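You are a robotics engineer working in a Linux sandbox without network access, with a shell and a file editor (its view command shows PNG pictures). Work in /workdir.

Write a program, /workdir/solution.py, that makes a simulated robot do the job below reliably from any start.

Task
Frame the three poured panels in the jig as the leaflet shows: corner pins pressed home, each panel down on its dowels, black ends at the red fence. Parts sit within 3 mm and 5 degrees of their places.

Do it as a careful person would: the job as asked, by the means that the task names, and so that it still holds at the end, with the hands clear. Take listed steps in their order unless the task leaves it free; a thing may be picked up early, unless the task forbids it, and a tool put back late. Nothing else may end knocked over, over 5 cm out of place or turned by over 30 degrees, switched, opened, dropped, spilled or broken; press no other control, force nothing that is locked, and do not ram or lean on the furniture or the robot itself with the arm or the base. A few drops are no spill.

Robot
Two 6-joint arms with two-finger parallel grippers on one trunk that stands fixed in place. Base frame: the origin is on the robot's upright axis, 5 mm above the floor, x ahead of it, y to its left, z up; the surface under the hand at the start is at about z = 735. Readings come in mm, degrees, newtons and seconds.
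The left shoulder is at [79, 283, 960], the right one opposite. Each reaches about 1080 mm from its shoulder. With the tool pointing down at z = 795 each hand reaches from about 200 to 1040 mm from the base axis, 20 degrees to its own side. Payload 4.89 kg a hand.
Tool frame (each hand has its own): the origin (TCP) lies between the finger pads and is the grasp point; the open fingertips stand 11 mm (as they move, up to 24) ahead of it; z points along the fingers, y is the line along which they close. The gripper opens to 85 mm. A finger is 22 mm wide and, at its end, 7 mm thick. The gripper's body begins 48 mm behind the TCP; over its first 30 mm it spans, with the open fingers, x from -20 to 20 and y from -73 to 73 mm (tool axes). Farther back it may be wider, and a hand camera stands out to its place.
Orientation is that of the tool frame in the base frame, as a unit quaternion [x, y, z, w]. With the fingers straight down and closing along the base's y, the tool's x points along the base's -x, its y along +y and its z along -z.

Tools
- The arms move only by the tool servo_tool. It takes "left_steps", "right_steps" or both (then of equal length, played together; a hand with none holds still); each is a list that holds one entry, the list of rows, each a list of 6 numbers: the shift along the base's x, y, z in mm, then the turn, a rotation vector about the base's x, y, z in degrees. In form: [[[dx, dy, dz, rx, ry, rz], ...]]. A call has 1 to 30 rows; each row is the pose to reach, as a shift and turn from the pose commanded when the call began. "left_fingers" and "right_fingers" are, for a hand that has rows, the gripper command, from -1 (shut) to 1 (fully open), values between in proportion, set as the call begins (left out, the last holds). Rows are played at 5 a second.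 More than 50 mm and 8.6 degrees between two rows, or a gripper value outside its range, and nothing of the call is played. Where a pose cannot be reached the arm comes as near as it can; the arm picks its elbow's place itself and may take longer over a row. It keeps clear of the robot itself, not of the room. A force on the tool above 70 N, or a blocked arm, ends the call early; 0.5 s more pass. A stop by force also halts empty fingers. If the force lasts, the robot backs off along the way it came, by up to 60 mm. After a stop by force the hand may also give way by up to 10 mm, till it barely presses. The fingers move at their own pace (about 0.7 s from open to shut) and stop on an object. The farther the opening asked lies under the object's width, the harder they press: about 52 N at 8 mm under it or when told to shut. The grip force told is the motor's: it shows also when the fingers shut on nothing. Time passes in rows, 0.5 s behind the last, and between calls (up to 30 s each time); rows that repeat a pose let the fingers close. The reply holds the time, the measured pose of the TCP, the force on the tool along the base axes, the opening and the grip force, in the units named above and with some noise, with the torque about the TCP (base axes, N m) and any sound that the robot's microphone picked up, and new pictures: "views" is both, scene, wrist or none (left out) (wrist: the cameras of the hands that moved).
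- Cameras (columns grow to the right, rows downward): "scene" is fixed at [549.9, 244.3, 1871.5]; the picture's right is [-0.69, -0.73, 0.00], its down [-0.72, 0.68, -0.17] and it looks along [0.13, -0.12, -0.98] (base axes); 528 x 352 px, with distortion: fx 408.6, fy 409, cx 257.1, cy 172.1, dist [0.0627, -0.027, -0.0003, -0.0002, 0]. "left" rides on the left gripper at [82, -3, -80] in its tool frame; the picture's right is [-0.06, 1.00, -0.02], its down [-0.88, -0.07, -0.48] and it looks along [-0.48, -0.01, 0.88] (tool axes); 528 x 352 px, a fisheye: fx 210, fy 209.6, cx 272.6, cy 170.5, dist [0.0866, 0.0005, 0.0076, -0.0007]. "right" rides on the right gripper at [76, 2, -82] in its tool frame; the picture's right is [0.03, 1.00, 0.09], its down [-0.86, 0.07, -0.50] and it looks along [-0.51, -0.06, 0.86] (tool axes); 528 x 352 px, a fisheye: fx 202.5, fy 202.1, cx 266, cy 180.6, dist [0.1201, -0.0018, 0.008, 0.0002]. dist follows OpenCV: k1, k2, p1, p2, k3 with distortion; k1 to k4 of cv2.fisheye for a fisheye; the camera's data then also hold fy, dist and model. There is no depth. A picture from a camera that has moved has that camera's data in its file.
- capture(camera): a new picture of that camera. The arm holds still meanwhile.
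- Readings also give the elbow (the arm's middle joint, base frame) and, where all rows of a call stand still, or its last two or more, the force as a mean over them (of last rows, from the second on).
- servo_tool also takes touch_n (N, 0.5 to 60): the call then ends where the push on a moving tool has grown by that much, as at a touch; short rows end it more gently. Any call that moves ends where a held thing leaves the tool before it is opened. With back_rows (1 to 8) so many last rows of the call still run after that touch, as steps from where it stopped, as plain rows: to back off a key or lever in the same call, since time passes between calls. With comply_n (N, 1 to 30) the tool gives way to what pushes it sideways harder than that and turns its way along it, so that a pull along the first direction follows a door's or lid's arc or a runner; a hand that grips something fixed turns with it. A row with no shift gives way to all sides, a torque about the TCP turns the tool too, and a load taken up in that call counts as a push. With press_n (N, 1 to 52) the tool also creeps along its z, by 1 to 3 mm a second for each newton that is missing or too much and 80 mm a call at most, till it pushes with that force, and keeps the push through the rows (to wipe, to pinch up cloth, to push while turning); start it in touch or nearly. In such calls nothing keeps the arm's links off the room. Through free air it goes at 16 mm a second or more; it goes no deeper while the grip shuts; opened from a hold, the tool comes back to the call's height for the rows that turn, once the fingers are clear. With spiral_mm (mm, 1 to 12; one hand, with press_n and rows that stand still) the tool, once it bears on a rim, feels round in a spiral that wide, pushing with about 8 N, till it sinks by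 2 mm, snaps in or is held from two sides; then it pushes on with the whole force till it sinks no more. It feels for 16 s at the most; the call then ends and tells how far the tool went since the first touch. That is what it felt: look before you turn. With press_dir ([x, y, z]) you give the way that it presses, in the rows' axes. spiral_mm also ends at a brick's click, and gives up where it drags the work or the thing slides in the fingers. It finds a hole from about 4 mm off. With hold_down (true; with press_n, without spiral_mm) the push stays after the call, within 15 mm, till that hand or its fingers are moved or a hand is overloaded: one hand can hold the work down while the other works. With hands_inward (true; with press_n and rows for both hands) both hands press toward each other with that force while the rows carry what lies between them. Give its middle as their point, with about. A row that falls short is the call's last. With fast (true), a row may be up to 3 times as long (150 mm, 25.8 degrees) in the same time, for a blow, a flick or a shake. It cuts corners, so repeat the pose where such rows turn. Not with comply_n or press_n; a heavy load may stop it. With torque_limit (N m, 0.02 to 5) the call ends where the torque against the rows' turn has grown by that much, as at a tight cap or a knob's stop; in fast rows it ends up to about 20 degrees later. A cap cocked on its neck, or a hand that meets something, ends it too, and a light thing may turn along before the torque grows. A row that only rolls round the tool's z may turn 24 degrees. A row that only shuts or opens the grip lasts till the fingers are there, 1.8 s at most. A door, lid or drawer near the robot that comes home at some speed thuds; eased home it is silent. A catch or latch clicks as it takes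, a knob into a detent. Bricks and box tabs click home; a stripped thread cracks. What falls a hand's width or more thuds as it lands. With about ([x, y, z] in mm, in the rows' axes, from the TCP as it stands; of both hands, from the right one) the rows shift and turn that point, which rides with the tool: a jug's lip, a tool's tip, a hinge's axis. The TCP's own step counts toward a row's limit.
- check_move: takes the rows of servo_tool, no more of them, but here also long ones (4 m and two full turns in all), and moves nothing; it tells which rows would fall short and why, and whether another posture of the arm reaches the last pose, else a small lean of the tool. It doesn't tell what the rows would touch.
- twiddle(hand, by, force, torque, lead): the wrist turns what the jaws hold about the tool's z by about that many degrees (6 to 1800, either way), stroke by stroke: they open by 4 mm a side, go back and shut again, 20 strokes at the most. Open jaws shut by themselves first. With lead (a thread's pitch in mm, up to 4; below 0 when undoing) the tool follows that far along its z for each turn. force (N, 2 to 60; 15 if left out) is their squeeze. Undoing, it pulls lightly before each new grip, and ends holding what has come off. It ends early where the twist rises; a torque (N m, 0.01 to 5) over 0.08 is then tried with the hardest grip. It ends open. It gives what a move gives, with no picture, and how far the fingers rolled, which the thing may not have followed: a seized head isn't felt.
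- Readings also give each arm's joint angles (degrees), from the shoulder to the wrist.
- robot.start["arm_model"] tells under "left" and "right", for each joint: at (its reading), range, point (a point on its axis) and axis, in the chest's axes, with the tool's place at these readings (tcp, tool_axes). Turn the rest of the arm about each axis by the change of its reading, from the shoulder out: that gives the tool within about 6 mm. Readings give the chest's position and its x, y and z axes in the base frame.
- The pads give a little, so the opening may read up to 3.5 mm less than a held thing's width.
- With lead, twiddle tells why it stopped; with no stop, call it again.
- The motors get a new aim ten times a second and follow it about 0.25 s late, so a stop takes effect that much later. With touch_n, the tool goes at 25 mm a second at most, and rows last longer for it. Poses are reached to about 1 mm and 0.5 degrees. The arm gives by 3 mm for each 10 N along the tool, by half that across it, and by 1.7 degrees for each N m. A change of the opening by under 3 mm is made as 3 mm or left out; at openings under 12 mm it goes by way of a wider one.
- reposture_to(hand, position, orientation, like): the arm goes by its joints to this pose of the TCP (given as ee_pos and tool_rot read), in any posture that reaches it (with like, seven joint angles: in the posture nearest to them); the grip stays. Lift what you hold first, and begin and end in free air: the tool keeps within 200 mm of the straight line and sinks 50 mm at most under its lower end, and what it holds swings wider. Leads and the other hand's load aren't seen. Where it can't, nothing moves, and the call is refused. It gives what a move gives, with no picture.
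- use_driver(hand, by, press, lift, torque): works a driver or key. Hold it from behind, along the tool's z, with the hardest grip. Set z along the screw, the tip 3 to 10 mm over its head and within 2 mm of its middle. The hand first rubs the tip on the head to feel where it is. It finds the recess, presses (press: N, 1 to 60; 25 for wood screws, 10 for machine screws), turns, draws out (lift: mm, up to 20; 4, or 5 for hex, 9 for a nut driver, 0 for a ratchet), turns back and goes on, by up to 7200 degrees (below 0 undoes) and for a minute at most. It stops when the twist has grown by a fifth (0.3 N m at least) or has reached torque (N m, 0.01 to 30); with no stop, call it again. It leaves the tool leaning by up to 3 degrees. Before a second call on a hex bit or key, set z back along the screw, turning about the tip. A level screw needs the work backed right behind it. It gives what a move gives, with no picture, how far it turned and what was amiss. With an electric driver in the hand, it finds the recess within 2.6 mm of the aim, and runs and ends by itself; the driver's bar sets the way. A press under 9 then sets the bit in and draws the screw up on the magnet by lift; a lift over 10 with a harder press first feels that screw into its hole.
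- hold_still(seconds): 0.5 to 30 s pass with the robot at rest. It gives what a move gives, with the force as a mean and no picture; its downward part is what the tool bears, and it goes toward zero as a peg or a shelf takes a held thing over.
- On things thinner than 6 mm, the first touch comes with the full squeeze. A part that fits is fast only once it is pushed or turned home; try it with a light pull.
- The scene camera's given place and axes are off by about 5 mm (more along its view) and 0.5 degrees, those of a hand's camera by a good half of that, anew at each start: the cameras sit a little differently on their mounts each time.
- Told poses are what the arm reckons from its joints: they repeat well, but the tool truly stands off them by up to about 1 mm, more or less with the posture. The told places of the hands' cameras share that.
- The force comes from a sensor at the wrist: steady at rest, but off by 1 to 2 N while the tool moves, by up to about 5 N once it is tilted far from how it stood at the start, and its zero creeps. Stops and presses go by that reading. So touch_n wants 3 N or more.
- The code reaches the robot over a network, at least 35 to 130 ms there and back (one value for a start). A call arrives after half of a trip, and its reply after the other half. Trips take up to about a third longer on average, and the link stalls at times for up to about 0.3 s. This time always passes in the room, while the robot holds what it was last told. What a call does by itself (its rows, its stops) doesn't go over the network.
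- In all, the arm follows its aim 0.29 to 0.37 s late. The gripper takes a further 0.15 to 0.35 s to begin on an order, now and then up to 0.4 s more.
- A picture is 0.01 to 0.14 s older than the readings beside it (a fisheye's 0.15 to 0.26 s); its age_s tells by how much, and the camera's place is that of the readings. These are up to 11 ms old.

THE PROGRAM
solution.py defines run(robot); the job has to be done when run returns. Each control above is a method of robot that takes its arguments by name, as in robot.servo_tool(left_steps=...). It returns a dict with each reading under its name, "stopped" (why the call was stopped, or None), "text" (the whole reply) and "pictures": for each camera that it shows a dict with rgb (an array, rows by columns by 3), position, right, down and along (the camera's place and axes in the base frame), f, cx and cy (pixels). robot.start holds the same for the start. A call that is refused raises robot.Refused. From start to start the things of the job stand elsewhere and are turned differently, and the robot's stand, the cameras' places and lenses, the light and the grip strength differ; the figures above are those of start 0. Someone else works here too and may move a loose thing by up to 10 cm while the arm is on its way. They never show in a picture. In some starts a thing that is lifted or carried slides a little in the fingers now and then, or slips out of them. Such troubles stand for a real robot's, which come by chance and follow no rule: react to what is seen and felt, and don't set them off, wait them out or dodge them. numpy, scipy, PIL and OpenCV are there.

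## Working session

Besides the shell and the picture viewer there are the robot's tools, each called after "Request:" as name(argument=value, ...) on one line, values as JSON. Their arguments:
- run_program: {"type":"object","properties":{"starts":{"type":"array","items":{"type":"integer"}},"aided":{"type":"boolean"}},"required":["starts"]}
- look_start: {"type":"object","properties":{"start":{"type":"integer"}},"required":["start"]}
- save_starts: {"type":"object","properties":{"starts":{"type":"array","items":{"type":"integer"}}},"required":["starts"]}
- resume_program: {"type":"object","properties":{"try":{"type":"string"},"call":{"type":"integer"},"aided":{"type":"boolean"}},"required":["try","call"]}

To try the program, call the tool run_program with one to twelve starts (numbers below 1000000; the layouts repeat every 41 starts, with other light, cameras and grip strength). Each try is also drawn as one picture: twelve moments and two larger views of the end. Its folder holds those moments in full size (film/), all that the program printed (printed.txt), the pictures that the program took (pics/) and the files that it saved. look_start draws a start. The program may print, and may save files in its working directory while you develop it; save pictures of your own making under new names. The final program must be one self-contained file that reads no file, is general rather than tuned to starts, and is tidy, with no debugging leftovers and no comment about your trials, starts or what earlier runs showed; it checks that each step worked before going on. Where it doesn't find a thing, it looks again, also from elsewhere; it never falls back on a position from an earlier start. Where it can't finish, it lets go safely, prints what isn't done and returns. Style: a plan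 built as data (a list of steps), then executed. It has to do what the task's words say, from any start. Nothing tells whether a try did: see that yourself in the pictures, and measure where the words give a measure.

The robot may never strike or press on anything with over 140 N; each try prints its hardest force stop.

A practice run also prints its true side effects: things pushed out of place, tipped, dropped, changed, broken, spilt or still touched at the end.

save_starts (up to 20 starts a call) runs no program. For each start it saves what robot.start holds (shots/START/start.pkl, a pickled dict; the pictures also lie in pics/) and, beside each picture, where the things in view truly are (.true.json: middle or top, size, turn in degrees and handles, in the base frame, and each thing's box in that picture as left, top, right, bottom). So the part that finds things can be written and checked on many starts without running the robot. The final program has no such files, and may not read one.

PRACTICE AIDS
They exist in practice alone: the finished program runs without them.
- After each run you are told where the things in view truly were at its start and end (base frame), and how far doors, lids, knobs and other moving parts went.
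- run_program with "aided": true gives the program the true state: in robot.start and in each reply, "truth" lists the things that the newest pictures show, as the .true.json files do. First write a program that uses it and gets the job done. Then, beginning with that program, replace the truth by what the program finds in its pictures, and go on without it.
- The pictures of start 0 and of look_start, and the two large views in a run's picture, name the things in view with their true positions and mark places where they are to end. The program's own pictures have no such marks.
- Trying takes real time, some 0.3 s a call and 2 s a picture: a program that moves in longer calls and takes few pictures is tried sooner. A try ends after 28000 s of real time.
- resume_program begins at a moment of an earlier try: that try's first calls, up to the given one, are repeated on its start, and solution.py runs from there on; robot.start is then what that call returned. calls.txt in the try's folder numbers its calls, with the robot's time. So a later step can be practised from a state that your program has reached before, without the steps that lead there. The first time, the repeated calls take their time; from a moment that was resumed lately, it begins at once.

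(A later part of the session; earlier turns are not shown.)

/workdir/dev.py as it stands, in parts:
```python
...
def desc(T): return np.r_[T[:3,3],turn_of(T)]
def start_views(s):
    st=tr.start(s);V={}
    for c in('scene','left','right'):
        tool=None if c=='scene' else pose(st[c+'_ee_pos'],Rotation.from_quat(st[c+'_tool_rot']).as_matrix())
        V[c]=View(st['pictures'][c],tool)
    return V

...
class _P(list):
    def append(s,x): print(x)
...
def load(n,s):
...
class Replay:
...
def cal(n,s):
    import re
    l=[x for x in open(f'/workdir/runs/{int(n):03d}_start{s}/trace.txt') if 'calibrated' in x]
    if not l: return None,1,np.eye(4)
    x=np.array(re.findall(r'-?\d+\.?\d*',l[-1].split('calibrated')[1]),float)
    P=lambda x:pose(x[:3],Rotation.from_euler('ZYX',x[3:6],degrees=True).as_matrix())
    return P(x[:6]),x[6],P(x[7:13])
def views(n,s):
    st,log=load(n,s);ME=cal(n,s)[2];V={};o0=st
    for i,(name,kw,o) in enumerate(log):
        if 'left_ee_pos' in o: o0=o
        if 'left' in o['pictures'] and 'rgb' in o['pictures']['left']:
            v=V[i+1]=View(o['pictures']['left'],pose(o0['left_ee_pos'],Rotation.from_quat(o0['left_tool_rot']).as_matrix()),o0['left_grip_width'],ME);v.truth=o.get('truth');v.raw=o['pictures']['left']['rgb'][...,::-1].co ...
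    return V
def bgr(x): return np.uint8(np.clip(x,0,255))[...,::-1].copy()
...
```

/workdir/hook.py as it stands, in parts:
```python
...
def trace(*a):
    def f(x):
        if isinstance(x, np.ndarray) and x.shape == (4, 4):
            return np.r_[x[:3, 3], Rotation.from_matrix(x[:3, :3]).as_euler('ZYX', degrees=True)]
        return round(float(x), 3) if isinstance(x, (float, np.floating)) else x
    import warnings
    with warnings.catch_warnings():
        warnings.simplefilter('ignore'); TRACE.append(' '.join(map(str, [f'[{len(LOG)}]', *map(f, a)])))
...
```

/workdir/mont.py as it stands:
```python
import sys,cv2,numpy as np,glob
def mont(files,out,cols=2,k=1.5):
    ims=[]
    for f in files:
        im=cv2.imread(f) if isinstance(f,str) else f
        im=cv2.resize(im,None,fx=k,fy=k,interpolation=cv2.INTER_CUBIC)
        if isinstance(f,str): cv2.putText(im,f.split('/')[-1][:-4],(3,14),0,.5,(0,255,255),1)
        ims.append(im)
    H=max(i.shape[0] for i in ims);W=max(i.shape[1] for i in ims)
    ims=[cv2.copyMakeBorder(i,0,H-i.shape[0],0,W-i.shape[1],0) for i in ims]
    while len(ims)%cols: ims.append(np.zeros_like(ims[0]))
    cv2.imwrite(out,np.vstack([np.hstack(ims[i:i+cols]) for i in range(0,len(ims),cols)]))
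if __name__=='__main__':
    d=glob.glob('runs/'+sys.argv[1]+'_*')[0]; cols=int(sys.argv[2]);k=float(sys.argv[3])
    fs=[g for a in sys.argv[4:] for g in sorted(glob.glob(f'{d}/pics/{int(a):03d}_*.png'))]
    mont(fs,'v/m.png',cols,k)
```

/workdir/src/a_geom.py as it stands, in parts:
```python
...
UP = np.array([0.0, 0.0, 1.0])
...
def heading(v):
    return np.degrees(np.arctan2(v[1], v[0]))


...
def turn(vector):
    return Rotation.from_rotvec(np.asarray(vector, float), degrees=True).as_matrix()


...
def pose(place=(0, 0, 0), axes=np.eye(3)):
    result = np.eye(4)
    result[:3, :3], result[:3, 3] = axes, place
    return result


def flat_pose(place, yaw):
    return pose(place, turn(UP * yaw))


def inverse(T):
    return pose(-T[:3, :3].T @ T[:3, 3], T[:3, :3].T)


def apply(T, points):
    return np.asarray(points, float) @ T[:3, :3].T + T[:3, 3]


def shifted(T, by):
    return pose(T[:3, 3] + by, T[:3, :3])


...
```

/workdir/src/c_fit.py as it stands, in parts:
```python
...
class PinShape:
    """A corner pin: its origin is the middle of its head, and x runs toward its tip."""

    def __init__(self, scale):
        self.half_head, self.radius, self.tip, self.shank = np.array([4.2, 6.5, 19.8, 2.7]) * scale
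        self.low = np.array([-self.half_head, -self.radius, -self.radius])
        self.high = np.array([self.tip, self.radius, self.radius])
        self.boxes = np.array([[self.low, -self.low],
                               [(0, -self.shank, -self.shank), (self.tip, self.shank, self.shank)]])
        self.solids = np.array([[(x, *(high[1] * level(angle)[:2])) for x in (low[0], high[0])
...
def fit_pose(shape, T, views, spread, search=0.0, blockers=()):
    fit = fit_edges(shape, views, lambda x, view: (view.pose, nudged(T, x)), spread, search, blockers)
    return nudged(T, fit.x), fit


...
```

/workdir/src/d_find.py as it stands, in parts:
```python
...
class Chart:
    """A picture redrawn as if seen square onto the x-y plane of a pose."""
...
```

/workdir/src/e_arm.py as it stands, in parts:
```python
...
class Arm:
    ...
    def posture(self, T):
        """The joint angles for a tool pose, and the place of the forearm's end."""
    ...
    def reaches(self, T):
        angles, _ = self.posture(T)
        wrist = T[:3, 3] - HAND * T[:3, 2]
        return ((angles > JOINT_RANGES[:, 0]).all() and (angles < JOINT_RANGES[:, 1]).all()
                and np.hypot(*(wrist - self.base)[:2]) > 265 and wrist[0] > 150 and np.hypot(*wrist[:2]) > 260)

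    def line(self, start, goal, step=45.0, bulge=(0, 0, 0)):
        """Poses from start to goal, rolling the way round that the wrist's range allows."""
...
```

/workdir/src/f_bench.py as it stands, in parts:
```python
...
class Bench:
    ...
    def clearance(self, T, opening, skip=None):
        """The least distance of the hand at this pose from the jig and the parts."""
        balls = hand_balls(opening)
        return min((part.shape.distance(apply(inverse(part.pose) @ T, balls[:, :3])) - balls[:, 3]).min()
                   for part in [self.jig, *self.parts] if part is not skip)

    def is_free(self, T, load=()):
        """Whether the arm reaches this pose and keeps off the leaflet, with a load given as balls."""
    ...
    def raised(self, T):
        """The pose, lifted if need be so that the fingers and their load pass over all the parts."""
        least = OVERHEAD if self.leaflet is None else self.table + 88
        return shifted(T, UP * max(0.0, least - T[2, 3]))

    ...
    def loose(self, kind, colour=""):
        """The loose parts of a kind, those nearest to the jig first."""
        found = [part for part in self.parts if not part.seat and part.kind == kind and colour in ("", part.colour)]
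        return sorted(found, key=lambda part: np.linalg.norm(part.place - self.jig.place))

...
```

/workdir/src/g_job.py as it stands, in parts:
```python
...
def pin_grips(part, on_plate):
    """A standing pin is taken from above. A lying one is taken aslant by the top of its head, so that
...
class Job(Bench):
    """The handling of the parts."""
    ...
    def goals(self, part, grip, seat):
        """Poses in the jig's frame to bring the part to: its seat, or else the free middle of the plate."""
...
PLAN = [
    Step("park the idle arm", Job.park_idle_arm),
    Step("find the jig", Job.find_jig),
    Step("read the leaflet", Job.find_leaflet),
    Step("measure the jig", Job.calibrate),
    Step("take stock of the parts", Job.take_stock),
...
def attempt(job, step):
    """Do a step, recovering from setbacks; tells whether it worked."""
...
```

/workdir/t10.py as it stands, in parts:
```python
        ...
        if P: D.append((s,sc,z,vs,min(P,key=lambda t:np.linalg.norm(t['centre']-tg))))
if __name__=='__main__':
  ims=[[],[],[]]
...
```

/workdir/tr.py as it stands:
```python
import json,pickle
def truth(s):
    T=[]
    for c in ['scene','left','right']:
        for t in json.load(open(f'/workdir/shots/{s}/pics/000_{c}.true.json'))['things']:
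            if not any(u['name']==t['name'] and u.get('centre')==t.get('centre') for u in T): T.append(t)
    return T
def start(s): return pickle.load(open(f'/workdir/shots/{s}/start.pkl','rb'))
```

```bash
cd /workdir && cut -c1-170 runs/011_start0/trace.txt
```

```text
[0] STEP park the idle arm
[3] STEP find the jig
[5] jig [ 726.54   87.93  746.92 -117.63    0.01   -0.04] 0.933 0.97
[5] STEP read the leaflet
[7] foot [ 891.54 -102.07  734.92 -126.      0.      0.  ] 0.661
[9] leaflet ('teal', 'pink', 'purple') 0.334 0.001
[9] leaflet foot [ 900.35  -89.93  734.92 -126.      0.      0.  ]
[9] STEP measure the jig
[11] calibrated [ 728.73   87.93  745.55 -117.46    0.01   -0.04] 0.97 [ 1.43  0.4   0.43 -0.27 -0.05 -0.19] 0.89
[13] calibrated [ 729.28   87.78  745.95 -117.28    0.01   -0.04] 0.967 [ 2.38 -0.23  1.42 -0.5  -0.12 -0.3 ] 0.916
[15] calibrated [ 729.29   87.37  746.08 -117.39    0.01   -0.04] 0.967 [ 2.83  0.38  1.54 -0.44 -0.24 -0.24] 0.921
[17] calibrated [ 729.08   87.49  745.85 -117.41    0.01   -0.04] 0.967 [ 2.38  0.14  1.56 -0.41 -0.19 -0.23] 0.92
[17] STEP take stock of the parts
[21] found panel teal [ 495.25 -274.81  737.77  -33.36   -0.29    0.26] 0.882 [0.05 1.06]
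[21] found panel pink [ 550.55 -219.73  739.3   -38.06    0.71    2.63] 0.826 [0.09 1.67]
[21] found panel purple [ 623.16 -150.92  742.71  -21.85   -0.63   -6.15] 0.747 [0.77 1.26]
[21] found pin  [ 427.11 -201.49  746.25    0.      0.      0.  ] 0.673 [3. 3.]
[21] found pin  [ 363.11 -125.49  746.25    0.      0.      0.  ] 0.668 [3. 3.]
[21] found pin  [477.11   2.51 746.25   0.     0.     0.  ] 0.626 [3. 3.]
[21] found pin  [ 705.11 -395.49  746.25    0.      0.      0.  ] 0.506 [3. 3.]
[25] found long bar  [950.79 318.   741.25 136.56  -0.4    2.7 ] 0.727 [3. 3.]
[25] found long bar  [897.03 269.42 740.75 137.8   -0.15   1.19] 0.705 [3. 3.]
[25] found short bar  [991.72 371.8  742.7  135.74  -1.1    2.02] 0.702 [3. 3.]
[25] found short bar  [998.72 442.63 742.29 145.18  -0.53   3.61] 0.665 [3. 3.]
[25] STEP seat the long bar at the fence
[29] examined long bar  [896.47 269.38 740.56 137.86   0.23   0.73] 0.932 [3. 3.]
[29] pick long bar [ 30.5  -14.6   34.24   0.   -10.   180.  ] 1.0 True
[32] gripped 21.1 21.266
[34] jig [-0.06 -0.34  0.   -0.03 -0.    0.  ] 0.853 242
[34] in hand [-0.78 -0.75 -0.06 -0.05  0.01  0.06] 0.64 89
[36] lowered 6.053 [ 0.58 -0.45 -6.04 -0.01 -0.31  0.17]
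[37] press 10 {'spiral_mm': 3} [635.3 100.4 779.5] 1.0 None it sank and bears again, or is held from two sides; the comm
[38] spiralled -0.247
[43] jig [ 0.65 -0.19  0.    0.06 -0.    0.  ] 0.855 628
[43] inspected [-0.4  -0.02  0.26 -0.4   0.19  0.36] [0.88, 0.58, 0.88, 0.4]
[43] STEP seat the far long bar
[47] examined long bar  [953.78 307.41 741.64 136.8    0.45   3.1 ] 0.092 [3. 3.]
[51] found long bar  [941.92 347.15 741.92 137.21  -0.59   1.66] 0.79 [3. 3.]
[55] examined long bar  [942.04 347.73 740.59 137.01   0.25   1.13] 0.829 [3. 3.]
[55] pick long bar [-30.5  -14.6   34.24 180.   -10.   180.  ] 1.0 True
[58] gripped 21.1 21.266
[60] jig [ 0.36 -0.34 -0.   -0.09  0.    0.  ] 0.883 326
[60] in hand [ 0.47 -0.15 -0.03 -0.16 -0.01 -0.18] 0.567 90
[62] lowered 4.785 [ 1.19 -0.18 -4.65 -0.16  0.32 -0.13]
[63] press 10 {'spiral_mm': 3} [794.2  18.4 780.9] 8.5 None 
[64] spiralled -0.615
[69] jig [-1.64  2.81  0.   -0.25  0.    0.  ] 0.857 359
[69] inspected [ 0.21  0.09  0.22  0.2  -0.11  0.85] [0.85, 0.84, 0.84, 0.84]
[69] STEP seat the left short bar
[73] examined short bar  [992.06 370.7  741.11 135.59  -0.12   2.34] 0.825 [3. 3.]
[73] pick short bar [  5.75  -0.    32.79 180.   -10.   180.  ] 9.458 True
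[76] gripped 21.4 21.266
[78] jig [-0.49  0.55  0.    0.04  0.   -0.  ] 0.862 371
[78] in hand [ 0.67  1.02  0.1  -0.09 -0.01 -0.09] 0.646 57
[80] lowered 7.037 [ 0.74  2.1  -7.02 -0.12 -0.19  0.  ]
[82] slid 1.137
[87] jig [ 1.09 -0.3   0.    0.04  0.    0.  ] 0.734 546
[87] inspected [ 0.34 -0.46  0.19  0.34 -0.37  0.76] [0.9, 0.89, 0.86, 0.52]
[87] STEP seat the right short bar
[91] examined short bar  [999.45 442.67 741.87 144.98  -0.11   1.83] 0.824 [3. 3.]
[91] pick short bar [  5.75  -0.    32.79 180.   -10.   180.  ] 9.458 True
[94] gripped 21.1 21.266
[96] jig [-0.72 -0.61  0.   -0.08  0.    0.  ] 0.871 362
[96] in hand [ 0.77  0.71  0.04 -0.09 -0.   -0.11] 0.535 57
[98] lowered 6.963 [ 1.06 -2.7  -6.89  0.24 -0.11 -0.01]
[100] slid 1.563
[105] jig [ 0.58  0.08  0.    0.09 -0.    0.  ] 0.791 543
[105] inspected [-0.62  0.46  0.57 -0.62  0.46  0.81] [0.86, 0.87, 0.86, 0.55]
[105] STEP seat the near left pin
[109] examined pin  [478.92   2.57 741.75  95.     4.    -0.  ] 0.894 [3. 3.]
[109] pick pin [  1.    0.   19.3   0.    0.  180. ] 100 False
[111] touched -2.652
[113] gripped 12.5 12.566
[120] examined pin  [ 725.02   82.3   750.8  -130.      0.      0.  ] 0.848 [3. 3.]
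[120] pick pin [-16.82  -0.    17.72   0.   -56.   180.  ] 0 True
[122] touched -0.414
[124] gripped 12.5 12.566
[126] jig [ 0.12  0.45  0.   -0.08 -0.   -0.  ] 0.681 788
[126] in hand [ 1.14 -0.51 -1.78 -0.05 -0.   -0.28] 0.767 25
[128] lowered 15.265 [ -8.08  -0.49 -12.96  -0.09  -0.2   -0.02]
[129] press 10 {'spiral_mm': 3} [699.  250.8 788.7] 1.8 None it sank and bears again, or is held from two sides; the comm
[130] spiralled 3.565
[134] pin proud 4.536
[135] press 15 {} [709.3 233.4 794.5] 15.0 snap 
[135] pin pressed -0.464
[136] STEP seat the far left pin
[140] examined pin  [ 426.05 -204.06  746.25   35.      4.     -0.  ] 0.694 [3. 3.]
[140] pick pin [  1.    0.   19.3 180.    0.  180. ] 100 False
[142] touched 16.948
[142] SETBACK the fingers met something beside the pin
[143] STEP seat the far left pin
[147] examined pin  [ 426.55 -204.56  746.25   30.     -2.     -0.  ] 0.722 [3. 3.]
[147] pick pin [  7.54   0.    18.84  90.     0.   180.  ] 112 False
[149] touched 16.806
[149] SETBACK the fingers met something beside the pin
[150] STEP seat the far left pin
[154] examined pin  [ 426.99 -205.13  745.5    35.     -2.      0.  ] 0.747 [3. 3.]
[154] pick pin [  7.   -0.   19.3 180.    0.  180. ] 106 False
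[156] touched 17.598
[156] SETBACK the fingers met something beside the pin
[157] STEP seat the far left pin
[161] examined pin  [ 425.99 -205.13  745.5    30.     -2.     -0.  ] 0.769 [3. 3.]
[161] pick pin [ -5.    0.   19.3 180.    0.  180. ] 106 False
[163] touched 17.598
[163] SETBACK the fingers met something beside the pin
[164] STEP seat the far left pin
[168] examined pin  [ 426.92 -205.2   745.5    35.      0.      0.  ] 0.762 [3. 3.]
[168] pick pin [  7.54   6.    18.84  90.     0.   180.  ] 118 False
[170] touched 17.456
[170] SETBACK the fingers met something beside the pin
[171] STEP seat the far left pin
[175] examined pin  [ 426.36 -205.27  746.25   35.      0.      0.  ] 0.765 [3. 3.]
[175] pick pin [  7.54  -6.    18.84  90.     0.   180.  ] 118 False
[177] touched -1.594
[179] gripped 23.0 23.199
[187] examined pin  [ 727.43   78.73  755.   -130.     20.      0.  ] 0.796 [3. 3.]
[187] pick pin [  7.54  -6.    18.84 -90.     0.   180.  ] 118 False
[190] gripped 23.0 23.199
[197] examined pin  [ 725.92   81.86  751.09 -132.5     0.      0.  ] 0.851 [3. 3.]
[197] pick pin [  7.54  -6.    18.84 -90.     0.   180.  ] 118 False
[199] touched -0.831
[201] gripped 23.0 23.199
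[208] examined pin  [ 726.3    80.66  749.36 -130.      0.      0.  ] 0.832 [3. 3.]
[208] pick pin [ -4.66   0.    21.32   0.   -15.   180.  ] 115 False
[210] touched 1.118
[212] gripped 12.5 12.566
[215] SETBACK no grip was found that seats the pin
[216] real 370.297 cpu 29.397
```

View /workdir/runs/011_start0/film.png

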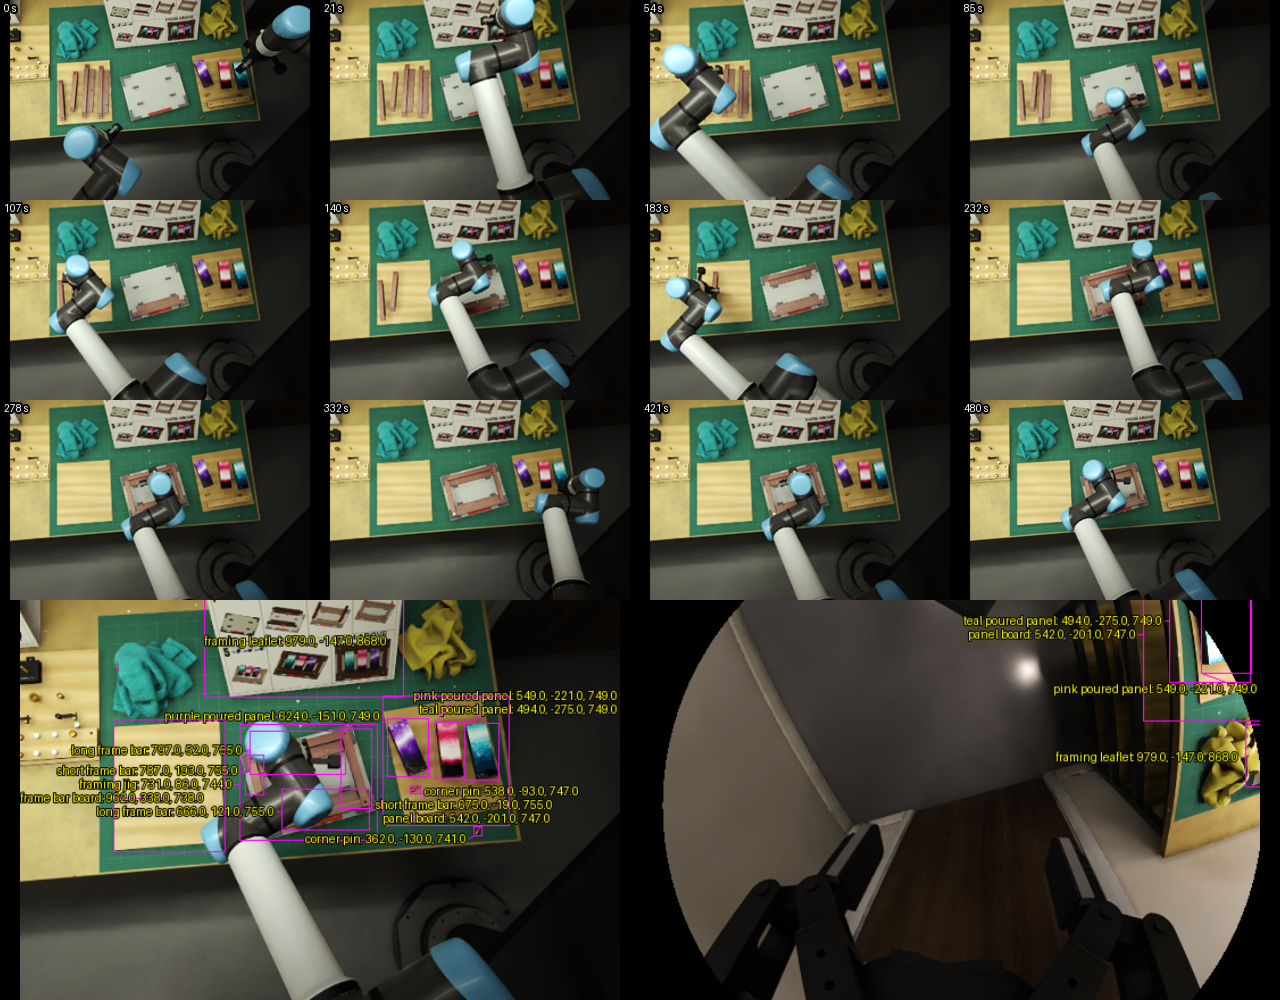

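```bash
cd /workdir && cut -c1-150 runs/011_start1/trace.txt | sed -n 12,125p | grep -v "^\[[0-9]*\] jig\|gripped"
```

```text
[17] calibrated [ 723.61    9.42  743.66 -133.2    -0.01   -0.02] 0.99 [-0.51  2.38 -4.61 -0.27  0.25 -0.36] 0.939
[17] STEP take stock of the parts
[21] found panel purple [ 557.57 -256.71  739.52  -29.81    0.07    0.66] 0.873 [0.05 1.32]
[21] found panel teal [ 481.31 -319.57  737.91  -44.85   -0.01    0.23] 0.869 [0.05 0.99]
[21] found panel pink [ 599.56 -196.58  743.07  -33.87    0.55   -4.04] 0.762 [0.43 1.52]
[21] found pin  [527.15 -78.26 743.77   0.     0.     0.  ] 0.688 [3. 3.]
[21] found pin  [ 339.15 -138.26  743.77    0.      0.      0.  ] 0.663 [3. 3.]
[21] found pin  [ 411.15 -236.26  743.77    0.      0.      0.  ] 0.652 [3. 3.]
[21] found pin  [ 465.15 -180.26  743.77    0.      0.      0.  ] 0.525 [3. 3.]
[25] found long bar  [922.6  221.12 739.84 134.72  -0.28   0.86] 0.811 [3. 3.]
[25] found long bar  [842.43 195.   740.51 -45.47   0.81   7.24] 0.806 [3. 3.]
[25] found short bar  [997.81 292.12 739.21 135.94  -0.47   2.33] 0.993 [3. 3.]
[25] found short bar  [973.03 248.6  739.87 133.18  -0.41   2.16] 0.841 [3. 3.]
[25] STEP seat the long bar at the fence
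[29] examined long bar  [841.38 195.71 738.   -45.39   0.02  -0.88] 0.882 [3. 3.]
[29] pick long bar [-31.33 -14.95  34.41 180.   -10.   180.  ] 1.0 True
[34] in hand [-0.1  -0.06  0.25 -0.    0.02 -0.09] 0.613 91
[36] lowered 4.71 [ 0.88  0.01 -4.63 -0.    0.11 -0.17]
[37] press 10 {'spiral_mm': 3} [675.8  96.1 778. ] 0.0 None it sank and bears again, or is held from two sides; the comm
[38] spiralled -0.29
[43] inspected [ 0.53 -0.59  0.34  0.53 -0.61  0.04] [0.91, 0.91, 0.91, 0.48]
[43] STEP seat the far long bar
[47] examined long bar  [922.92 222.27 737.71 134.72   0.01   0.85] 0.804 [3. 3.]
[47] pick long bar [ 31.33 -14.95  34.41   0.   -10.   180.  ] 1.0 True
[52] in hand [-0.03 -0.51 -0.3  -0.07  0.01  0.12] 0.787 91
[54] lowered 4.514 [ 0.11  0.27 -4.57 -0.13 -0.45  0.05]
[55] press 10 {'spiral_mm': 3} [803.8 -24.9 777.1] 4.8 None 
[56] spiralled -0.986
[61] inspected [-0.82  0.42 -0.02 -0.82  0.57  0.73] [0.82, 0.81, 0.82, 0.82]
[61] STEP seat the left short bar
[65] examined short bar  [973.59 248.32 738.38 133.26  -0.26   1.85] 0.874 [3. 3.]
[65] pick short bar [-11.53   0.    32.92 180.   -10.   180.  ] 1.0 True
[70] in hand [-0.73  1.09 -0.07 -0.03 -0.01 -0.03] 0.735 49
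[72] lowered 8.625 [ 1.51  2.52 -8.49 -0.1   0.05 -0.01]
[74] slid 8.525
[75] press 10 {'spiral_mm': 3} [789.7 111.2 776.5] -0.1 None it sank and bears again, or is held from two sides; the comm
[76] spiralled 0.225
[81] inspected [ 0.11 -0.21  0.35  0.11  0.73  0.34] [0.87, 0.61, 0.63, 0.32]
[81] STEP seat the right short bar
[85] examined short bar  [998.83 292.27 738.58 136.06  -0.09   1.4 ] 0.815 [3. 3.]
[85] pick short bar [ -7.     0.    33.69 180.   -20.   180.  ] 11.0 True
[91] in hand [-0.55  0.19 -0.15  0.03 -0.    0.03] 0.76 51
[93] lowered 8.617 [ 2.21 -2.   -8.36  0.01 -0.01  0.08]
[95] slid 9.017
[96] press 10 {'spiral_mm': 3} [624.7 -71.5 778.6] 1.0 None it sank and bears again, or is held from two sides; the comm
[97] spiralled 0.717
[102] inspected [-0.41 -0.78  0.09 -0.41 -0.52 -0.17] [0.9, 0.9, 0.88, 0.47]
[102] STEP seat the near left pin
[106] examined pin  [527.08 -78.83 743.77  30.     0.     0.  ] 0.878 [3. 3.]
[106] pick pin [  1.     0.    19.14 180.     0.   180.  ] 100 False
[108] touched -1.716
[117] examined pin  [ 717.53    3.2   746.57 -110.    -14.      0.  ] 0.807 [3. 3.]
[117] SETBACK there is no room to take the pin
[118] STEP seat the near left pin
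[122] examined pin  [ 715.34    4.14  749.57 -100.      0.      0.  ] 0.848 [3. 3.]
[122] pick pin [-16.89  -0.    17.56   0.   -56.   180.  ] 0 True
[124] touched -1.33
[128] in hand [-1.13 -0.29 -0.88 -0.08 -0.    0.57] 0.8 28
[130] lowered 15.925 [ -8.82   0.05 -13.26   0.17  -0.12  -0.47]
[131] press 10 {'spiral_mm': 3} [725.9 182.5 785.2] 0.9 None it sank and bears again, or is held from two sides; the comm
[132] spiralled 3.825
[136] pin proud 2.783
[137] press 15 {} [731.5 163.8 792.8] 14.4 snap 
[137] pin pressed -0.517
[138] STEP seat the far left pin
[142] examined pin  [ 464.41 -181.62  744.52  130.      2.      0.  ] 0.879 [3. 3.]
[142] pick pin [  1.     0.    19.14   0.     0.   180.  ] 100 False
[144] touched -2.266
[153] examined pin  [ 707.91   10.08  751.93 -122.5    14.      0.  ] 0.79 [3. 3.]
[153] pick pin [  1.     0.    19.14   0.     0.   180.  ] 100 False
[163] examined pin  [ 709.14    7.52  750.33 -130.     -2.      0.  ] 0.856 [3. 3.]
[163] pick pin [  1.     0.    19.14   0.     0.   180.  ] 100 False
[165] touched -2.168
[174] examined pin  [ 709.69    7.03  750.12 -130.      0.      0.  ] 0.874 [3. 3.]
[174] pick pin [  1.     0.    19.14   0.     0.   180.  ] 100 False
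[176] touched -2.165
[181] SETBACK no grip was found that seats the pin
[182] STEP seat the far left pin
[186] examined pin  [ 708.71    8.27  750.52 -130.      2.      0.  ] 0.861 [3. 3.]
[186] pick pin [  1.     0.    19.14   0.     0.   180.  ] 100 False
[188] touched -2.366
[197] examined pin  [ 709.61    7.13  749.77 -130.      4.      0.  ] 0.873 [3. 3.]
[197] pick pin [  1.     0.    19.14   0.     0.   180.  ] 100 False
[199] touched -1.416
[208] examined pin  [ 709.16    7.63  751.17 -130.      4.      0.  ] 0.848 [3. 3.]
[208] pick pin [  1.     0.    19.14   0.     0.   180.  ] 100 False
[210] touched -3.013
[219] examined pin  [ 710.01    7.54  751.37 -130.      8.      0.  ] 0.863 [3. 3.]
[219] pick pin [  1.     0.    19.14   0.     0.   180.  ] 100 False
[221] touched -2.913
[226] SETBACK no grip was found that seats the pin
```

```bash
cd /workdir && cat > t11.py <<'E'
from dev import *
import dev
def replay(n,s,upto,quiet=True):
    r=Replay(n,s,upto);job=Job(r)
    if quiet: dev.TRACE=[]
    try:
        for step in PLAN:
            if not attempt(job,step): break
    except End: pass
    dev.TRACE=dev._P()
    return job
if __name__=='__main__':
    job=replay(11,0,197)
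    part=job.loose('pin')[0];print(desc(part.pose))
    seat=PLAN[10].arguments[0];print(seat)
    for g in list(pin_grips(part,True))[:3]:
        T=part.pose@g.pose
        print(job.is_free(T),job.is_free(job.raised(T)),job.clearance(shifted(T,UP),g.width+g.gap,part))
        for goal in job.goals(part,g,seat):
            T=job.jig.pose@goal@g.pose
            print('   ',job.arm.reaches(T),job.is_free(T),job.is_free(job.raised(T)),round(job.clearance(shifted(T,UP),g.width+g.gap,part),1),job.arm.posture(T)[0])
        break
E
python3 t11.py
```

```text
Setback (seat the far left pin): the fingers met something beside the pin
Setback (seat the far left pin): the fingers met something beside the pin
Setback (seat the far left pin): the fingers met something beside the pin
Setback (seat the far left pin): the fingers met something beside the pin
Setback (seat the far left pin): the fingers met something beside the pin
[ 725.92   81.86  751.09   -0.     -0.   -132.5 ]
Seat(kind='pin', place=(-124, 91, 22), yaws=range(0, 360, 15), slot=None)
True True 2.451699726613441
    True True True -1.3 [ 19.61  62.82  54.34 122.55 123.63  80.27]
    True True True -2.2 [ 19.64  68.32  40.15 103.78 123.73  98.35]
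    True True False -3.9 [ 19.01  78.4   17.02  81.61 121.41 115.19]
    False False False -3.9 [ 17.83  85.88   0.    64.62 117.23 130.32]
    False False False -3.9 [ 16.22  85.44   0.    58.58 111.75 143.77]
    False False False -3.9 [ 14.29  85.17   0.    54.45 105.45 155.85]
    False False False -1.5 [ 12.14  85.02   0.    51.96  98.65 167.01]
    False False False -0.7 [  9.85  84.94   0.    50.94  91.61 177.65]
    False False False 1.5 [   7.54   84.93    0.     51.28   84.54 -171.81]
    False False False 2.7 [   5.29   84.98    0.     53.04   77.62 -160.96]
    False False False 2.1 [   3.19   85.14    0.     56.33   71.08 -149.4 ]
    False False False -0.1 [   1.36   85.45    0.     61.4    65.2  -136.69]
    True True True -0.9 [  -0.09   69.87   33.64   86.02   60.38 -122.44]
    True True True -3.7 [  -1.04   62.58   50.73  104.18   57.13 -106.43]
    True True True -3.8 [ -1.35  57.86  63.23 121.7   56.03 -88.86]
    True True True -3.8 [ -0.91  54.89  72.57 138.19  57.58 -70.48]
    True True True -3.9 [  0.37  53.17  79.21 152.34  61.94 -52.29]
    True True True -2.9 [  2.49  52.3   83.46 162.98  68.86 -35.03]
    True True True -1.1 [  5.32  52.07  85.51 169.49  77.73 -18.86]
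    True True True -3.9 [  8.58  52.39  85.41 171.7   87.72  -3.43]
    True True True -3.9 [ 11.89  53.25  83.22 169.62  97.9   11.83]
    True True True -3.9 [ 14.88  54.64  79.05 163.38 107.34  27.54]
    True True True -3.9 [ 17.24  56.57  72.97 153.14 115.19  44.18]
    True True True -3.9 [ 18.83  59.16  64.9  139.29 120.77  61.9 ]
```

```bash
cd /workdir && cat tr.py && cat > t12.py <<'E'
from dev import *
import json
for s in range(0,41,4):
    T={}
    for f in glob.glob(f'shots/{s}/pics/*.true.json'):
        j=json.load(open(f))
        for t in (j if isinstance(j,list) else j.get('things',[])): T[t['name']]=t
    b=T.get('panel board');j=T.get('framing jig');l=T.get('frame bar board')
    print(s,b and b['size'],j and j['size'],l and l['size'],b and b['yaw'])
V=views(11,0)
print(V[138].truth[:2])
t=[t for t in V[19].truth if t['name']=='panel board'][0]
ims=[]
for k in (19,21,138,140):
    ims.append(bgr(Chart(V[k],flat_pose((*t['centre'][:2],740),t['yaw']),170,1).rgb)[::-1])
cv2.imwrite('o.png',np.hstack(ims))
E
python3 t12.py
```

```text
import json,pickle
def truth(s):
    T=[]
    for c in ['scene','left','right']:
        for t in json.load(open(f'/workdir/shots/{s}/pics/000_{c}.true.json'))['things']:
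            if not any(u['name']==t['name'] and u.get('centre')==t.get('centre') for u in T): T.append(t)
    return T
def start(s): return pickle.load(open(f'/workdir/shots/{s}/start.pkl','rb'))
0 [252.0, 291.0, 24.0] [289.0, 225.0, 17.0] [261.0, 307.0, 6.0] -124.0
4 [249.0, 287.0, 24.0] [285.0, 222.0, 17.0] None -127.0
8 [250.0, 289.0, 24.0] [287.0, 223.0, 17.0] [258.0, 292.0, 6.0] -80.0
12 [246.0, 284.0, 24.0] [282.0, 220.0, 17.0] [273.0, 297.0, 6.0] -131.0
16 [249.0, 287.0, 24.0] [285.0, 222.0, 17.0] [261.0, 309.0, 6.0] -88.0
20 [249.0, 287.0, 24.0] [286.0, 222.0, 17.0] None -129.0
24 [244.0, 281.0, 23.0] [279.0, 217.0, 17.0] [279.0, 308.0, 6.0] -89.0
28 [280.0, 323.0, 27.0] [321.0, 250.0, 19.0] [266.0, 316.0, 6.0] -141.0
32 [270.0, 312.0, 26.0] [310.0, 241.0, 19.0] None -137.0
36 [241.0, 278.0, 23.0] [277.0, 215.0, 17.0] None -132.0
40 [272.0, 314.0, 26.0] [312.0, 243.0, 19.0] [244.0, 293.0, 6.0] -133.0
[{'name': 'framing jig', 'centre': [731.0, 86.0, 744.0], 'size': [289.0, 225.0, 17.0], 'yaw': -118.0, 'tilt': 0, 'foot_top_z': [735.0, 752.0]}, {'name': 'long frame bar', 'centre': [796.0, 52.0, 755.0], 'size': [262.0, 50.0, 17.0], 'yaw': 62.0, 'tilt': 0, 'foot_top_z': [746.0, 764.0]}]
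```

View /workdir/o.png

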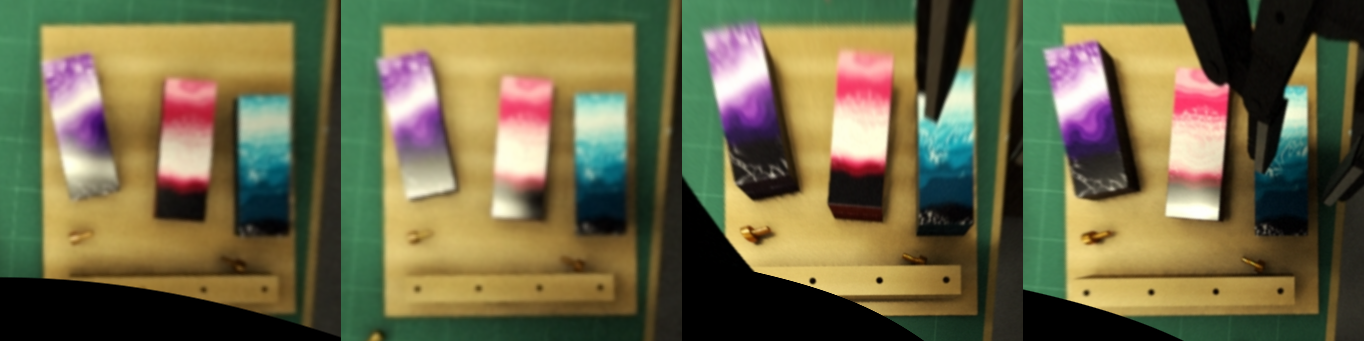

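```bash
cd /workdir && cat > t12.py <<'E'
from dev import *
V=views(11,0);sc=cal(11,0)[1]
t=[t for t in V[19].truth if t['name']=='panel board'][0];print(t)
ims=[]
for k in (138,140):
    T=flat_pose((*t['centre'][:2],734.5+24),t['yaw'])
    c=Chart(V[k],T@pose((0,-120*sc,0)),140*sc,0.25*sc)
    im=bgr(c.rgb)[::-1][400:720].copy()
    for x in range(-130,131,10): cv2.line(im,(560+4*x,0),(560+4*x,8+8*(x%50==0)),(0,0,255))
    for y in range(-30,31,10): cv2.line(im,(0,160+4*y),(12,160+4*y),(0,0,255))
    ims.append(im)
row=[]
for s in range(0,41,3):
    t=[t for t in tr.truth(s) if t['name']=='panel board'][0];v=start_views(s)['scene'];k=t['size'][0]/260
    row.append(cv2.resize(bgr(Chart(v,flat_pose(t['centre'],t['yaw']),170*k,2).rgb)[::-1],(160,160)))
ims=[i[:,:1120] for i in ims]+[np.hstack(row[:7]),np.hstack(row[7:14])]
cv2.imwrite('o.png',np.vstack(ims))
E
python3 t12.py
```

```text
{'name': 'panel board', 'centre': [542.0, -201.0, 747.0], 'size': [252.0, 291.0, 24.0], 'yaw': -124.0, 'tilt': 0, 'foot_top_z': [735.0, 759.0]}Traceback (most recent call last):
  File "/workdir/t12.py", line 17, in <module>
    cv2.imwrite('o.png',np.vstack(ims))
                        ~~~~~~~~~^^^^^
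    return _nx.concatenate(arrs, 0, dtype=dtype, casting=casting)
           ~~~~~~~~~~~~~~~^^^^^^^^^^^^^^^^^^^^^^^^^^^^^^^^^^^^^^^
ValueError: all the input array dimensions except for the concatenation axis must match exactly, but along dimension 1, the array at index 0 has size 1119 and the array at index 2 has size 1120
```

View /workdir/o.png

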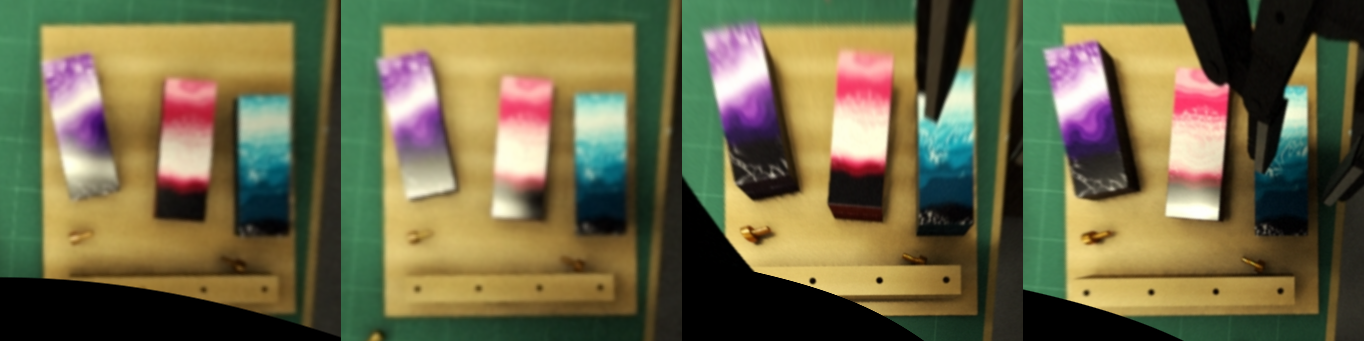

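```bash
cd /workdir && sed -i 's/cv2.imwrite(.o.png.,np.vstack(ims))/cv2.imwrite("o.png",np.vstack([i[:,:1119] for i in ims]))/' t12.py && python3 t12.py
```

```text
{'name': 'panel board', 'centre': [542.0, -201.0, 747.0], 'size': [252.0, 291.0, 24.0], 'yaw': -124.0, 'tilt': 0, 'foot_top_z': [735.0, 759.0]}
```

View /workdir/o.png

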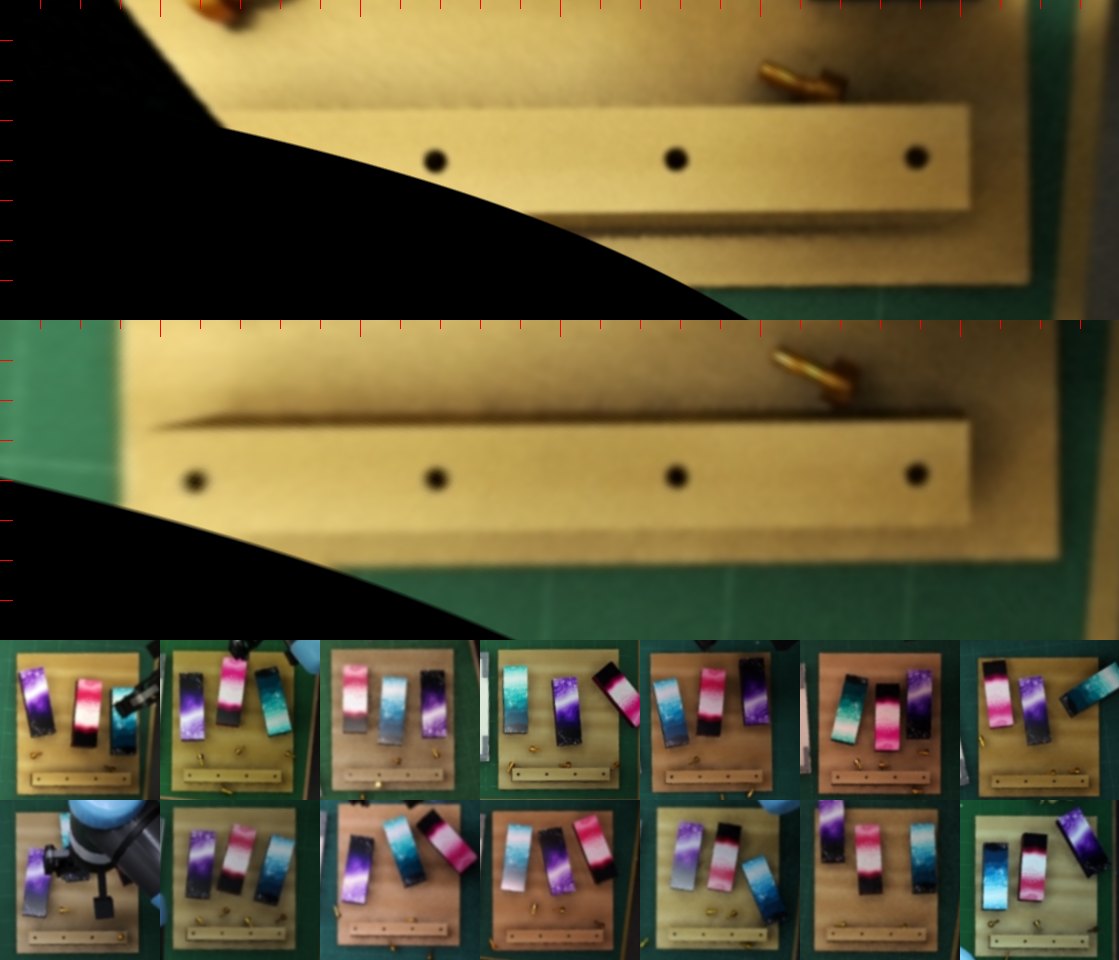

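```bash
cd /workdir && cat > t12.py <<'E'
from dev import *
import re
for s in (0,1):
    st,log=load(11,s);J=cal(11,s)[0]
    for i,(n,kw,o) in enumerate(log):
        if 'spiral_mm' in kw:
            d=np.subtract(o['left_ee_pos'],log[i-1][2]['left_ee_pos'])
            print(s,i+1,J[:3,:3].T@d,'F before',J[:3,:3].T@log[i-1][2]['left_force'],'M',J[:3,:3].T@log[i-1][2]['left_wrist_torque'],round(o['clock']-log[i-1][2]['clock'],1),(o['stopped'] or '')[100:260])
print(log[130][2]['text'][:600])
for s in (0,1):
    V=views(11,s);J,sc,_=cal(11,s);P=PinShape(sc)
    L=[l for l in open(f'runs/011_start{s}/trace.txt') if 'examined pin' in l]
    for l in L[:16]:
        x=np.array(re.findall(r'-?\d+\.?\d*',l),float);k=int(x[0])
        if np.linalg.norm(x[1:3]-J[:2,3])>50: continue
        vs=[V[k-2],V[k]]
        t=min([t for t in V[k].truth if t['name']=='corner pin'],key=lambda t:np.linalg.norm(np.array(t['centre'])-x[1:4]))
        out=[]
        for pitch in (0,13):
            T=pose((x[1],x[2],J[2,3]+P.radius+0.06*pitch),turn(UP*x[4])@turn([0,pitch,0]))
            T,f=fit_pose(P,T,vs,[2,2,10,.3,.01,4],2)
            out.append(np.r_[T[:3,3],heading(T[:3,0]),-np.degrees(np.arcsin(T[2,0])),f.support])
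        print(k,t['yaw'],t['tilt'],x[1:6],*out)
E
python3 t12.py
```

```text
0 37 [ 0.74 -1.86 -6.3 ] F before [ 0.5  -0.31  2.4 ] M [0.1  0.31 0.01] 4.2  is now the measured one
0 63 [-0.79  2.18 -5.5 ] F before [0.4  0.32 1.6 ] M [-0.04 -0.2  -0.  ] 17.4 
0 129 [ -0.98  -0.05 -11.7 ] F before [0.44 0.45 1.4 ] M [-0.02  0.06  0.01] 4.3  is now the measured one
1 37 [ 1.34 -4.64 -5.  ] F before [ 0.78 -0.1   0.1 ] M [-0.09  0.11  0.05] 7.7  is now the measured one
1 55 [ 0.24 -3.61 -5.5 ] F before [ 0.04  1.13 -0.5 ] M [ 0.05 -0.13 -0.01] 17.2 
1 75 [-1.21 -0.31 -8.3 ] F before [ 1.1  -0.88  0.4 ] M [0.03 0.21 0.  ] 5.6  is now the measured one
1 96 [ 1.15 -1.66 -8.3 ] F before [2.34 0.14 0.8 ] M [-0.16  0.19 -0.22] 8.3  is now the measured one
1 131 [ -0.7   -1.88 -12.1 ] F before [-1.97  0.2   0.3 ] M [ 0.05 -0.21 -0.13] 10.8  is now the measured one
clock: 307.6
left_ee_pos: [725.9, 182.5, 785.2]
left_tool_rot: [0.555, 0.777, -0.18, 0.238]
left_force: [2.8, 3.3, 0.9]
left_mean force: [0.5, 1.43, 7.06]
left_wrist_torque: [-0.1, 0.07, -0.1]
left_grip_width: 12.9
left_grip_force: 75.5
left_joint angles: [-2.6, 41.6, 0.0, 100.9, 152.5, 56.6, -70.6]
left_elbow: [342.2, 426.1, 1277.9]
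right_ee_pos: [250.4, -689.9, 1100.3]
right_tool_rot: [0.501, 0.866, -0.001, -0.002]
right_force: [-0.5, 0.0, 0.2]
right_mean force: [-0.14, -0.17, -0.18]
right_wrist_torque: [-0.01, -0.06, -0.01]
right_grip_width: 85.1
right_grip_force: 0.0
right_joint angles: [-
120 137.0 90 [ 725.02   82.3   750.8  -130.      0.  ] [ 724.78   82.21  752.07 -131.92   -1.38    0.9 ] [ 724.8    82.37  752.8  -131.59    5.06    0.74]
187 -43.0 90 [ 727.43   78.73  755.   -130.     20.  ] [ 728.38   78.8   752.08 -131.35   -2.38    0.74] [ 728.03   78.66  752.77 -131.59   14.31    0.59]
197 137.0 90 [ 725.92   81.86  751.09 -132.5     0.  ] [ 725.77   81.49  752.08 -132.07   -1.37    0.85] [ 725.54   81.52  752.71 -131.71   10.04    0.73]
208 137.0 90 [ 726.3    80.66  749.36 -130.      0.  ] [ 725.92   80.63  751.98 -132.4    -0.91    0.89] [ 725.83   80.65  752.77 -131.78    5.69    0.74]
117 -12.0 90 [ 717.53    3.2   746.57 -110.    -14.  ] [ 716.05    4.05  750.02 -102.04   -1.41    0.87] [ 716.05    4.15  750.85 -102.08    4.69    0.78]
122 -12.0 90 [ 715.34    4.14  749.57 -100.      0.  ] [ 715.88    3.94  749.99 -102.47   -1.03    0.91] [ 715.72    3.9   750.77 -101.66    6.65    0.68]
153 138.0 90 [ 707.91   10.08  751.93 -122.5    14.  ] [ 709.46    9.58  749.89 -131.44   -0.36    0.87] [ 709.18    9.79  750.87 -129.74    6.86    0.76]
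163 -44.0 90 [ 709.14    7.52  750.33 -130.     -2.  ] [ 709.72    7.17  750.06 -133.77   -2.13    0.89] [ 709.8     7.36  750.93 -133.3     4.52    0.83]
174 -41.0 90 [ 709.69    7.03  750.12 -130.      0.  ] [ 709.73    6.71  749.94 -130.91   -2.42    0.95] [ 709.61    6.96  750.87 -129.18    6.46    0.85]
186 137.0 90 [ 708.71    8.27  750.52 -130.      2.  ] [ 709.16    7.87  750.01 -132.63   -1.54    0.85] [ 709.2     8.06  750.86 -132.08    6.34    0.75]
197 137.0 90 [ 709.61    7.13  749.77 -130.      4.  ] [ 709.43    6.93  749.87 -132.59   -1.58    0.91] [ 709.25    7.11  750.74 -131.1     7.26    0.82]
208 135.0 90 [ 709.16    7.63  751.17 -130.      4.  ] [ 709.82    7.38  749.95 -134.14   -1.29    0.97] [ 709.55    7.68  750.92 -131.71    6.75    0.82]
219 138.0 90 [ 710.01    7.54  751.37 -130.      8.  ] [ 709.89    7.02  750.06 -131.87   -2.5     0.93] [ 709.96    7.32  750.89 -130.84    5.61    0.87]
231 138.0 90 [ 709.46    6.79  749.02 -130.     -4.  ] [ 709.81    6.8   749.92 -131.56   -1.12    0.85] [ 709.57    6.88  750.78 -130.38    7.68    0.78]
242 136.0 90 [ 710.17    6.97  749.12 -135.      0.  ] [ 709.93    7.35  749.92 -133.51   -1.84    0.96] [ 709.74    7.53  750.87 -131.69    7.08    0.87]
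253 138.0 90 [ 709.27    7.87  749.32 -130.      2.  ] [ 709.48    7.82  749.9  -132.31   -1.34    0.89] [ 709.41    8.06  750.88 -130.91    7.59    0.82]
264 139.0 90 [ 709.3     7.03  749.77 -130.      2.  ] [ 709.33    7.01  749.87 -130.62   -1.02    0.81] [ 709.21    7.08  750.8  -129.65    8.07    0.8 ]
276 137.0 90 [ 710.96    6.37  747.42 -135.     -4.  ] [ 710.37    6.88  749.9  -132.7    -0.85    0.91] [ 710.25    7.05  750.79 -131.16    6.89    0.81]
```

```bash
cd /workdir && cat t9.py && cat > t12.py <<'E'
from dev import *
row=[]
for s in range(41):
    t=[t for t in tr.truth(s) if t['name']=='panel board'][0];v=start_views(s)['scene'];k=t['size'][0]/260
    im=np.full((150,150,3),255,np.uint8);B=inverse(flat_pose(t['centre'],t['yaw']))
    def draw(T,hx,hy,col,th=1):
        p=apply(B@T,[(-hx,-hy,0),(hx,-hy,0),(hx,hy,0),(-hx,hy,0)])[:,:2]*(1,-1)/3+75
        cv2.polylines(im,[np.int32(p*16)],True,col,th,cv2.LINE_AA,4)
    draw(flat_pose(t['centre'],t['yaw']),130*k,150*k,(150,150,150));draw(flat_pose(t['centre'],t['yaw'])@pose((0,-120*k,0)),103*k,13*k,(150,150,150))
    for u in tr.truth(s):
        if 'poured' in u['name']: draw(flat_pose(u['centre'],u['yaw']),25*k,70*k,(255,0,0) if u['tilt']<2 else (255,0,255))
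        if 'corner' in u['name']: draw(flat_pose(u['centre'],u['yaw']),6,6,(0,0,255) if u['tilt']>45 else (0,160,0))
    cv2.putText(im,str(s),(2,12),0,0.4,(0,0,0));row.append(im)
row+=[np.zeros_like(im)]*4
cv2.imwrite('o.png',np.vstack([np.hstack(row[i:i+9]) for i in range(0,45,9)]))
E
python3 t12.py
```

```text
from dev import *
class R: pass
for s in range(41):
    T=tr.truth(s);r=R();r.start=tr.start(s);b=Job(r)
    j=[t for t in T if 'jig' in t['name']][0];b.scale=sc=j['size'][0]/298;b.table=j['foot_top_z'][0]
    b.shapes={k:Shape(**v,scale=sc) for k,v in KIT.items()};b.shapes['pin']=PinShape(sc)
    b.jig=Part('jig',b.shapes['jig'],flat_pose([*j['centre'][:2],b.table+12*sc],j['yaw']))
    pb=[t for t in T if t['name']=='panel board'][0]
    b.leaflet=Part("leaflet", Shape([((-245, 0, -200), (245, 345, 15))]), card_on(flat_pose(b.jig.place-12*UP+190*level(pb['yaw']+90),pb['yaw'])))
    for t in T:
        k={'long':'long bar','shor':'short bar','corn':'pin'}.get(t['name'][:4],'panel' if 'poured' in t['name'] else None)
        if k: b.parts.append(Part(k,b.shapes[k],true_pose(t,sc) if k!='pin' else flat_pose(t['centre'],t['yaw'])))
    out=[];t0=time.time()
    for p in b.parts:
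        w=0
        for seat in [st.arguments[0] for st in PLAN if st.arguments and st.arguments[0].kind==p.kind][:2]:
            try: g,goal=b.choose(p,seat);w=max(w,g.cost)
            except Setback: w=999
        out.append(f'{p.kind[:2]}{w:.0f}')
    p=Part('pin',b.shapes['pin'],b.jig.pose@goal) if p.kind=='pin' else None
    if p:
      for seat in [st.arguments[0] for st in PLAN if st.arguments and st.arguments[0].kind=='pin']:
        g,_=b.choose(p,seat);out.append(f'{g.cost:.0f}')
    print(s,*out,round(time.time()-t0,1))
```

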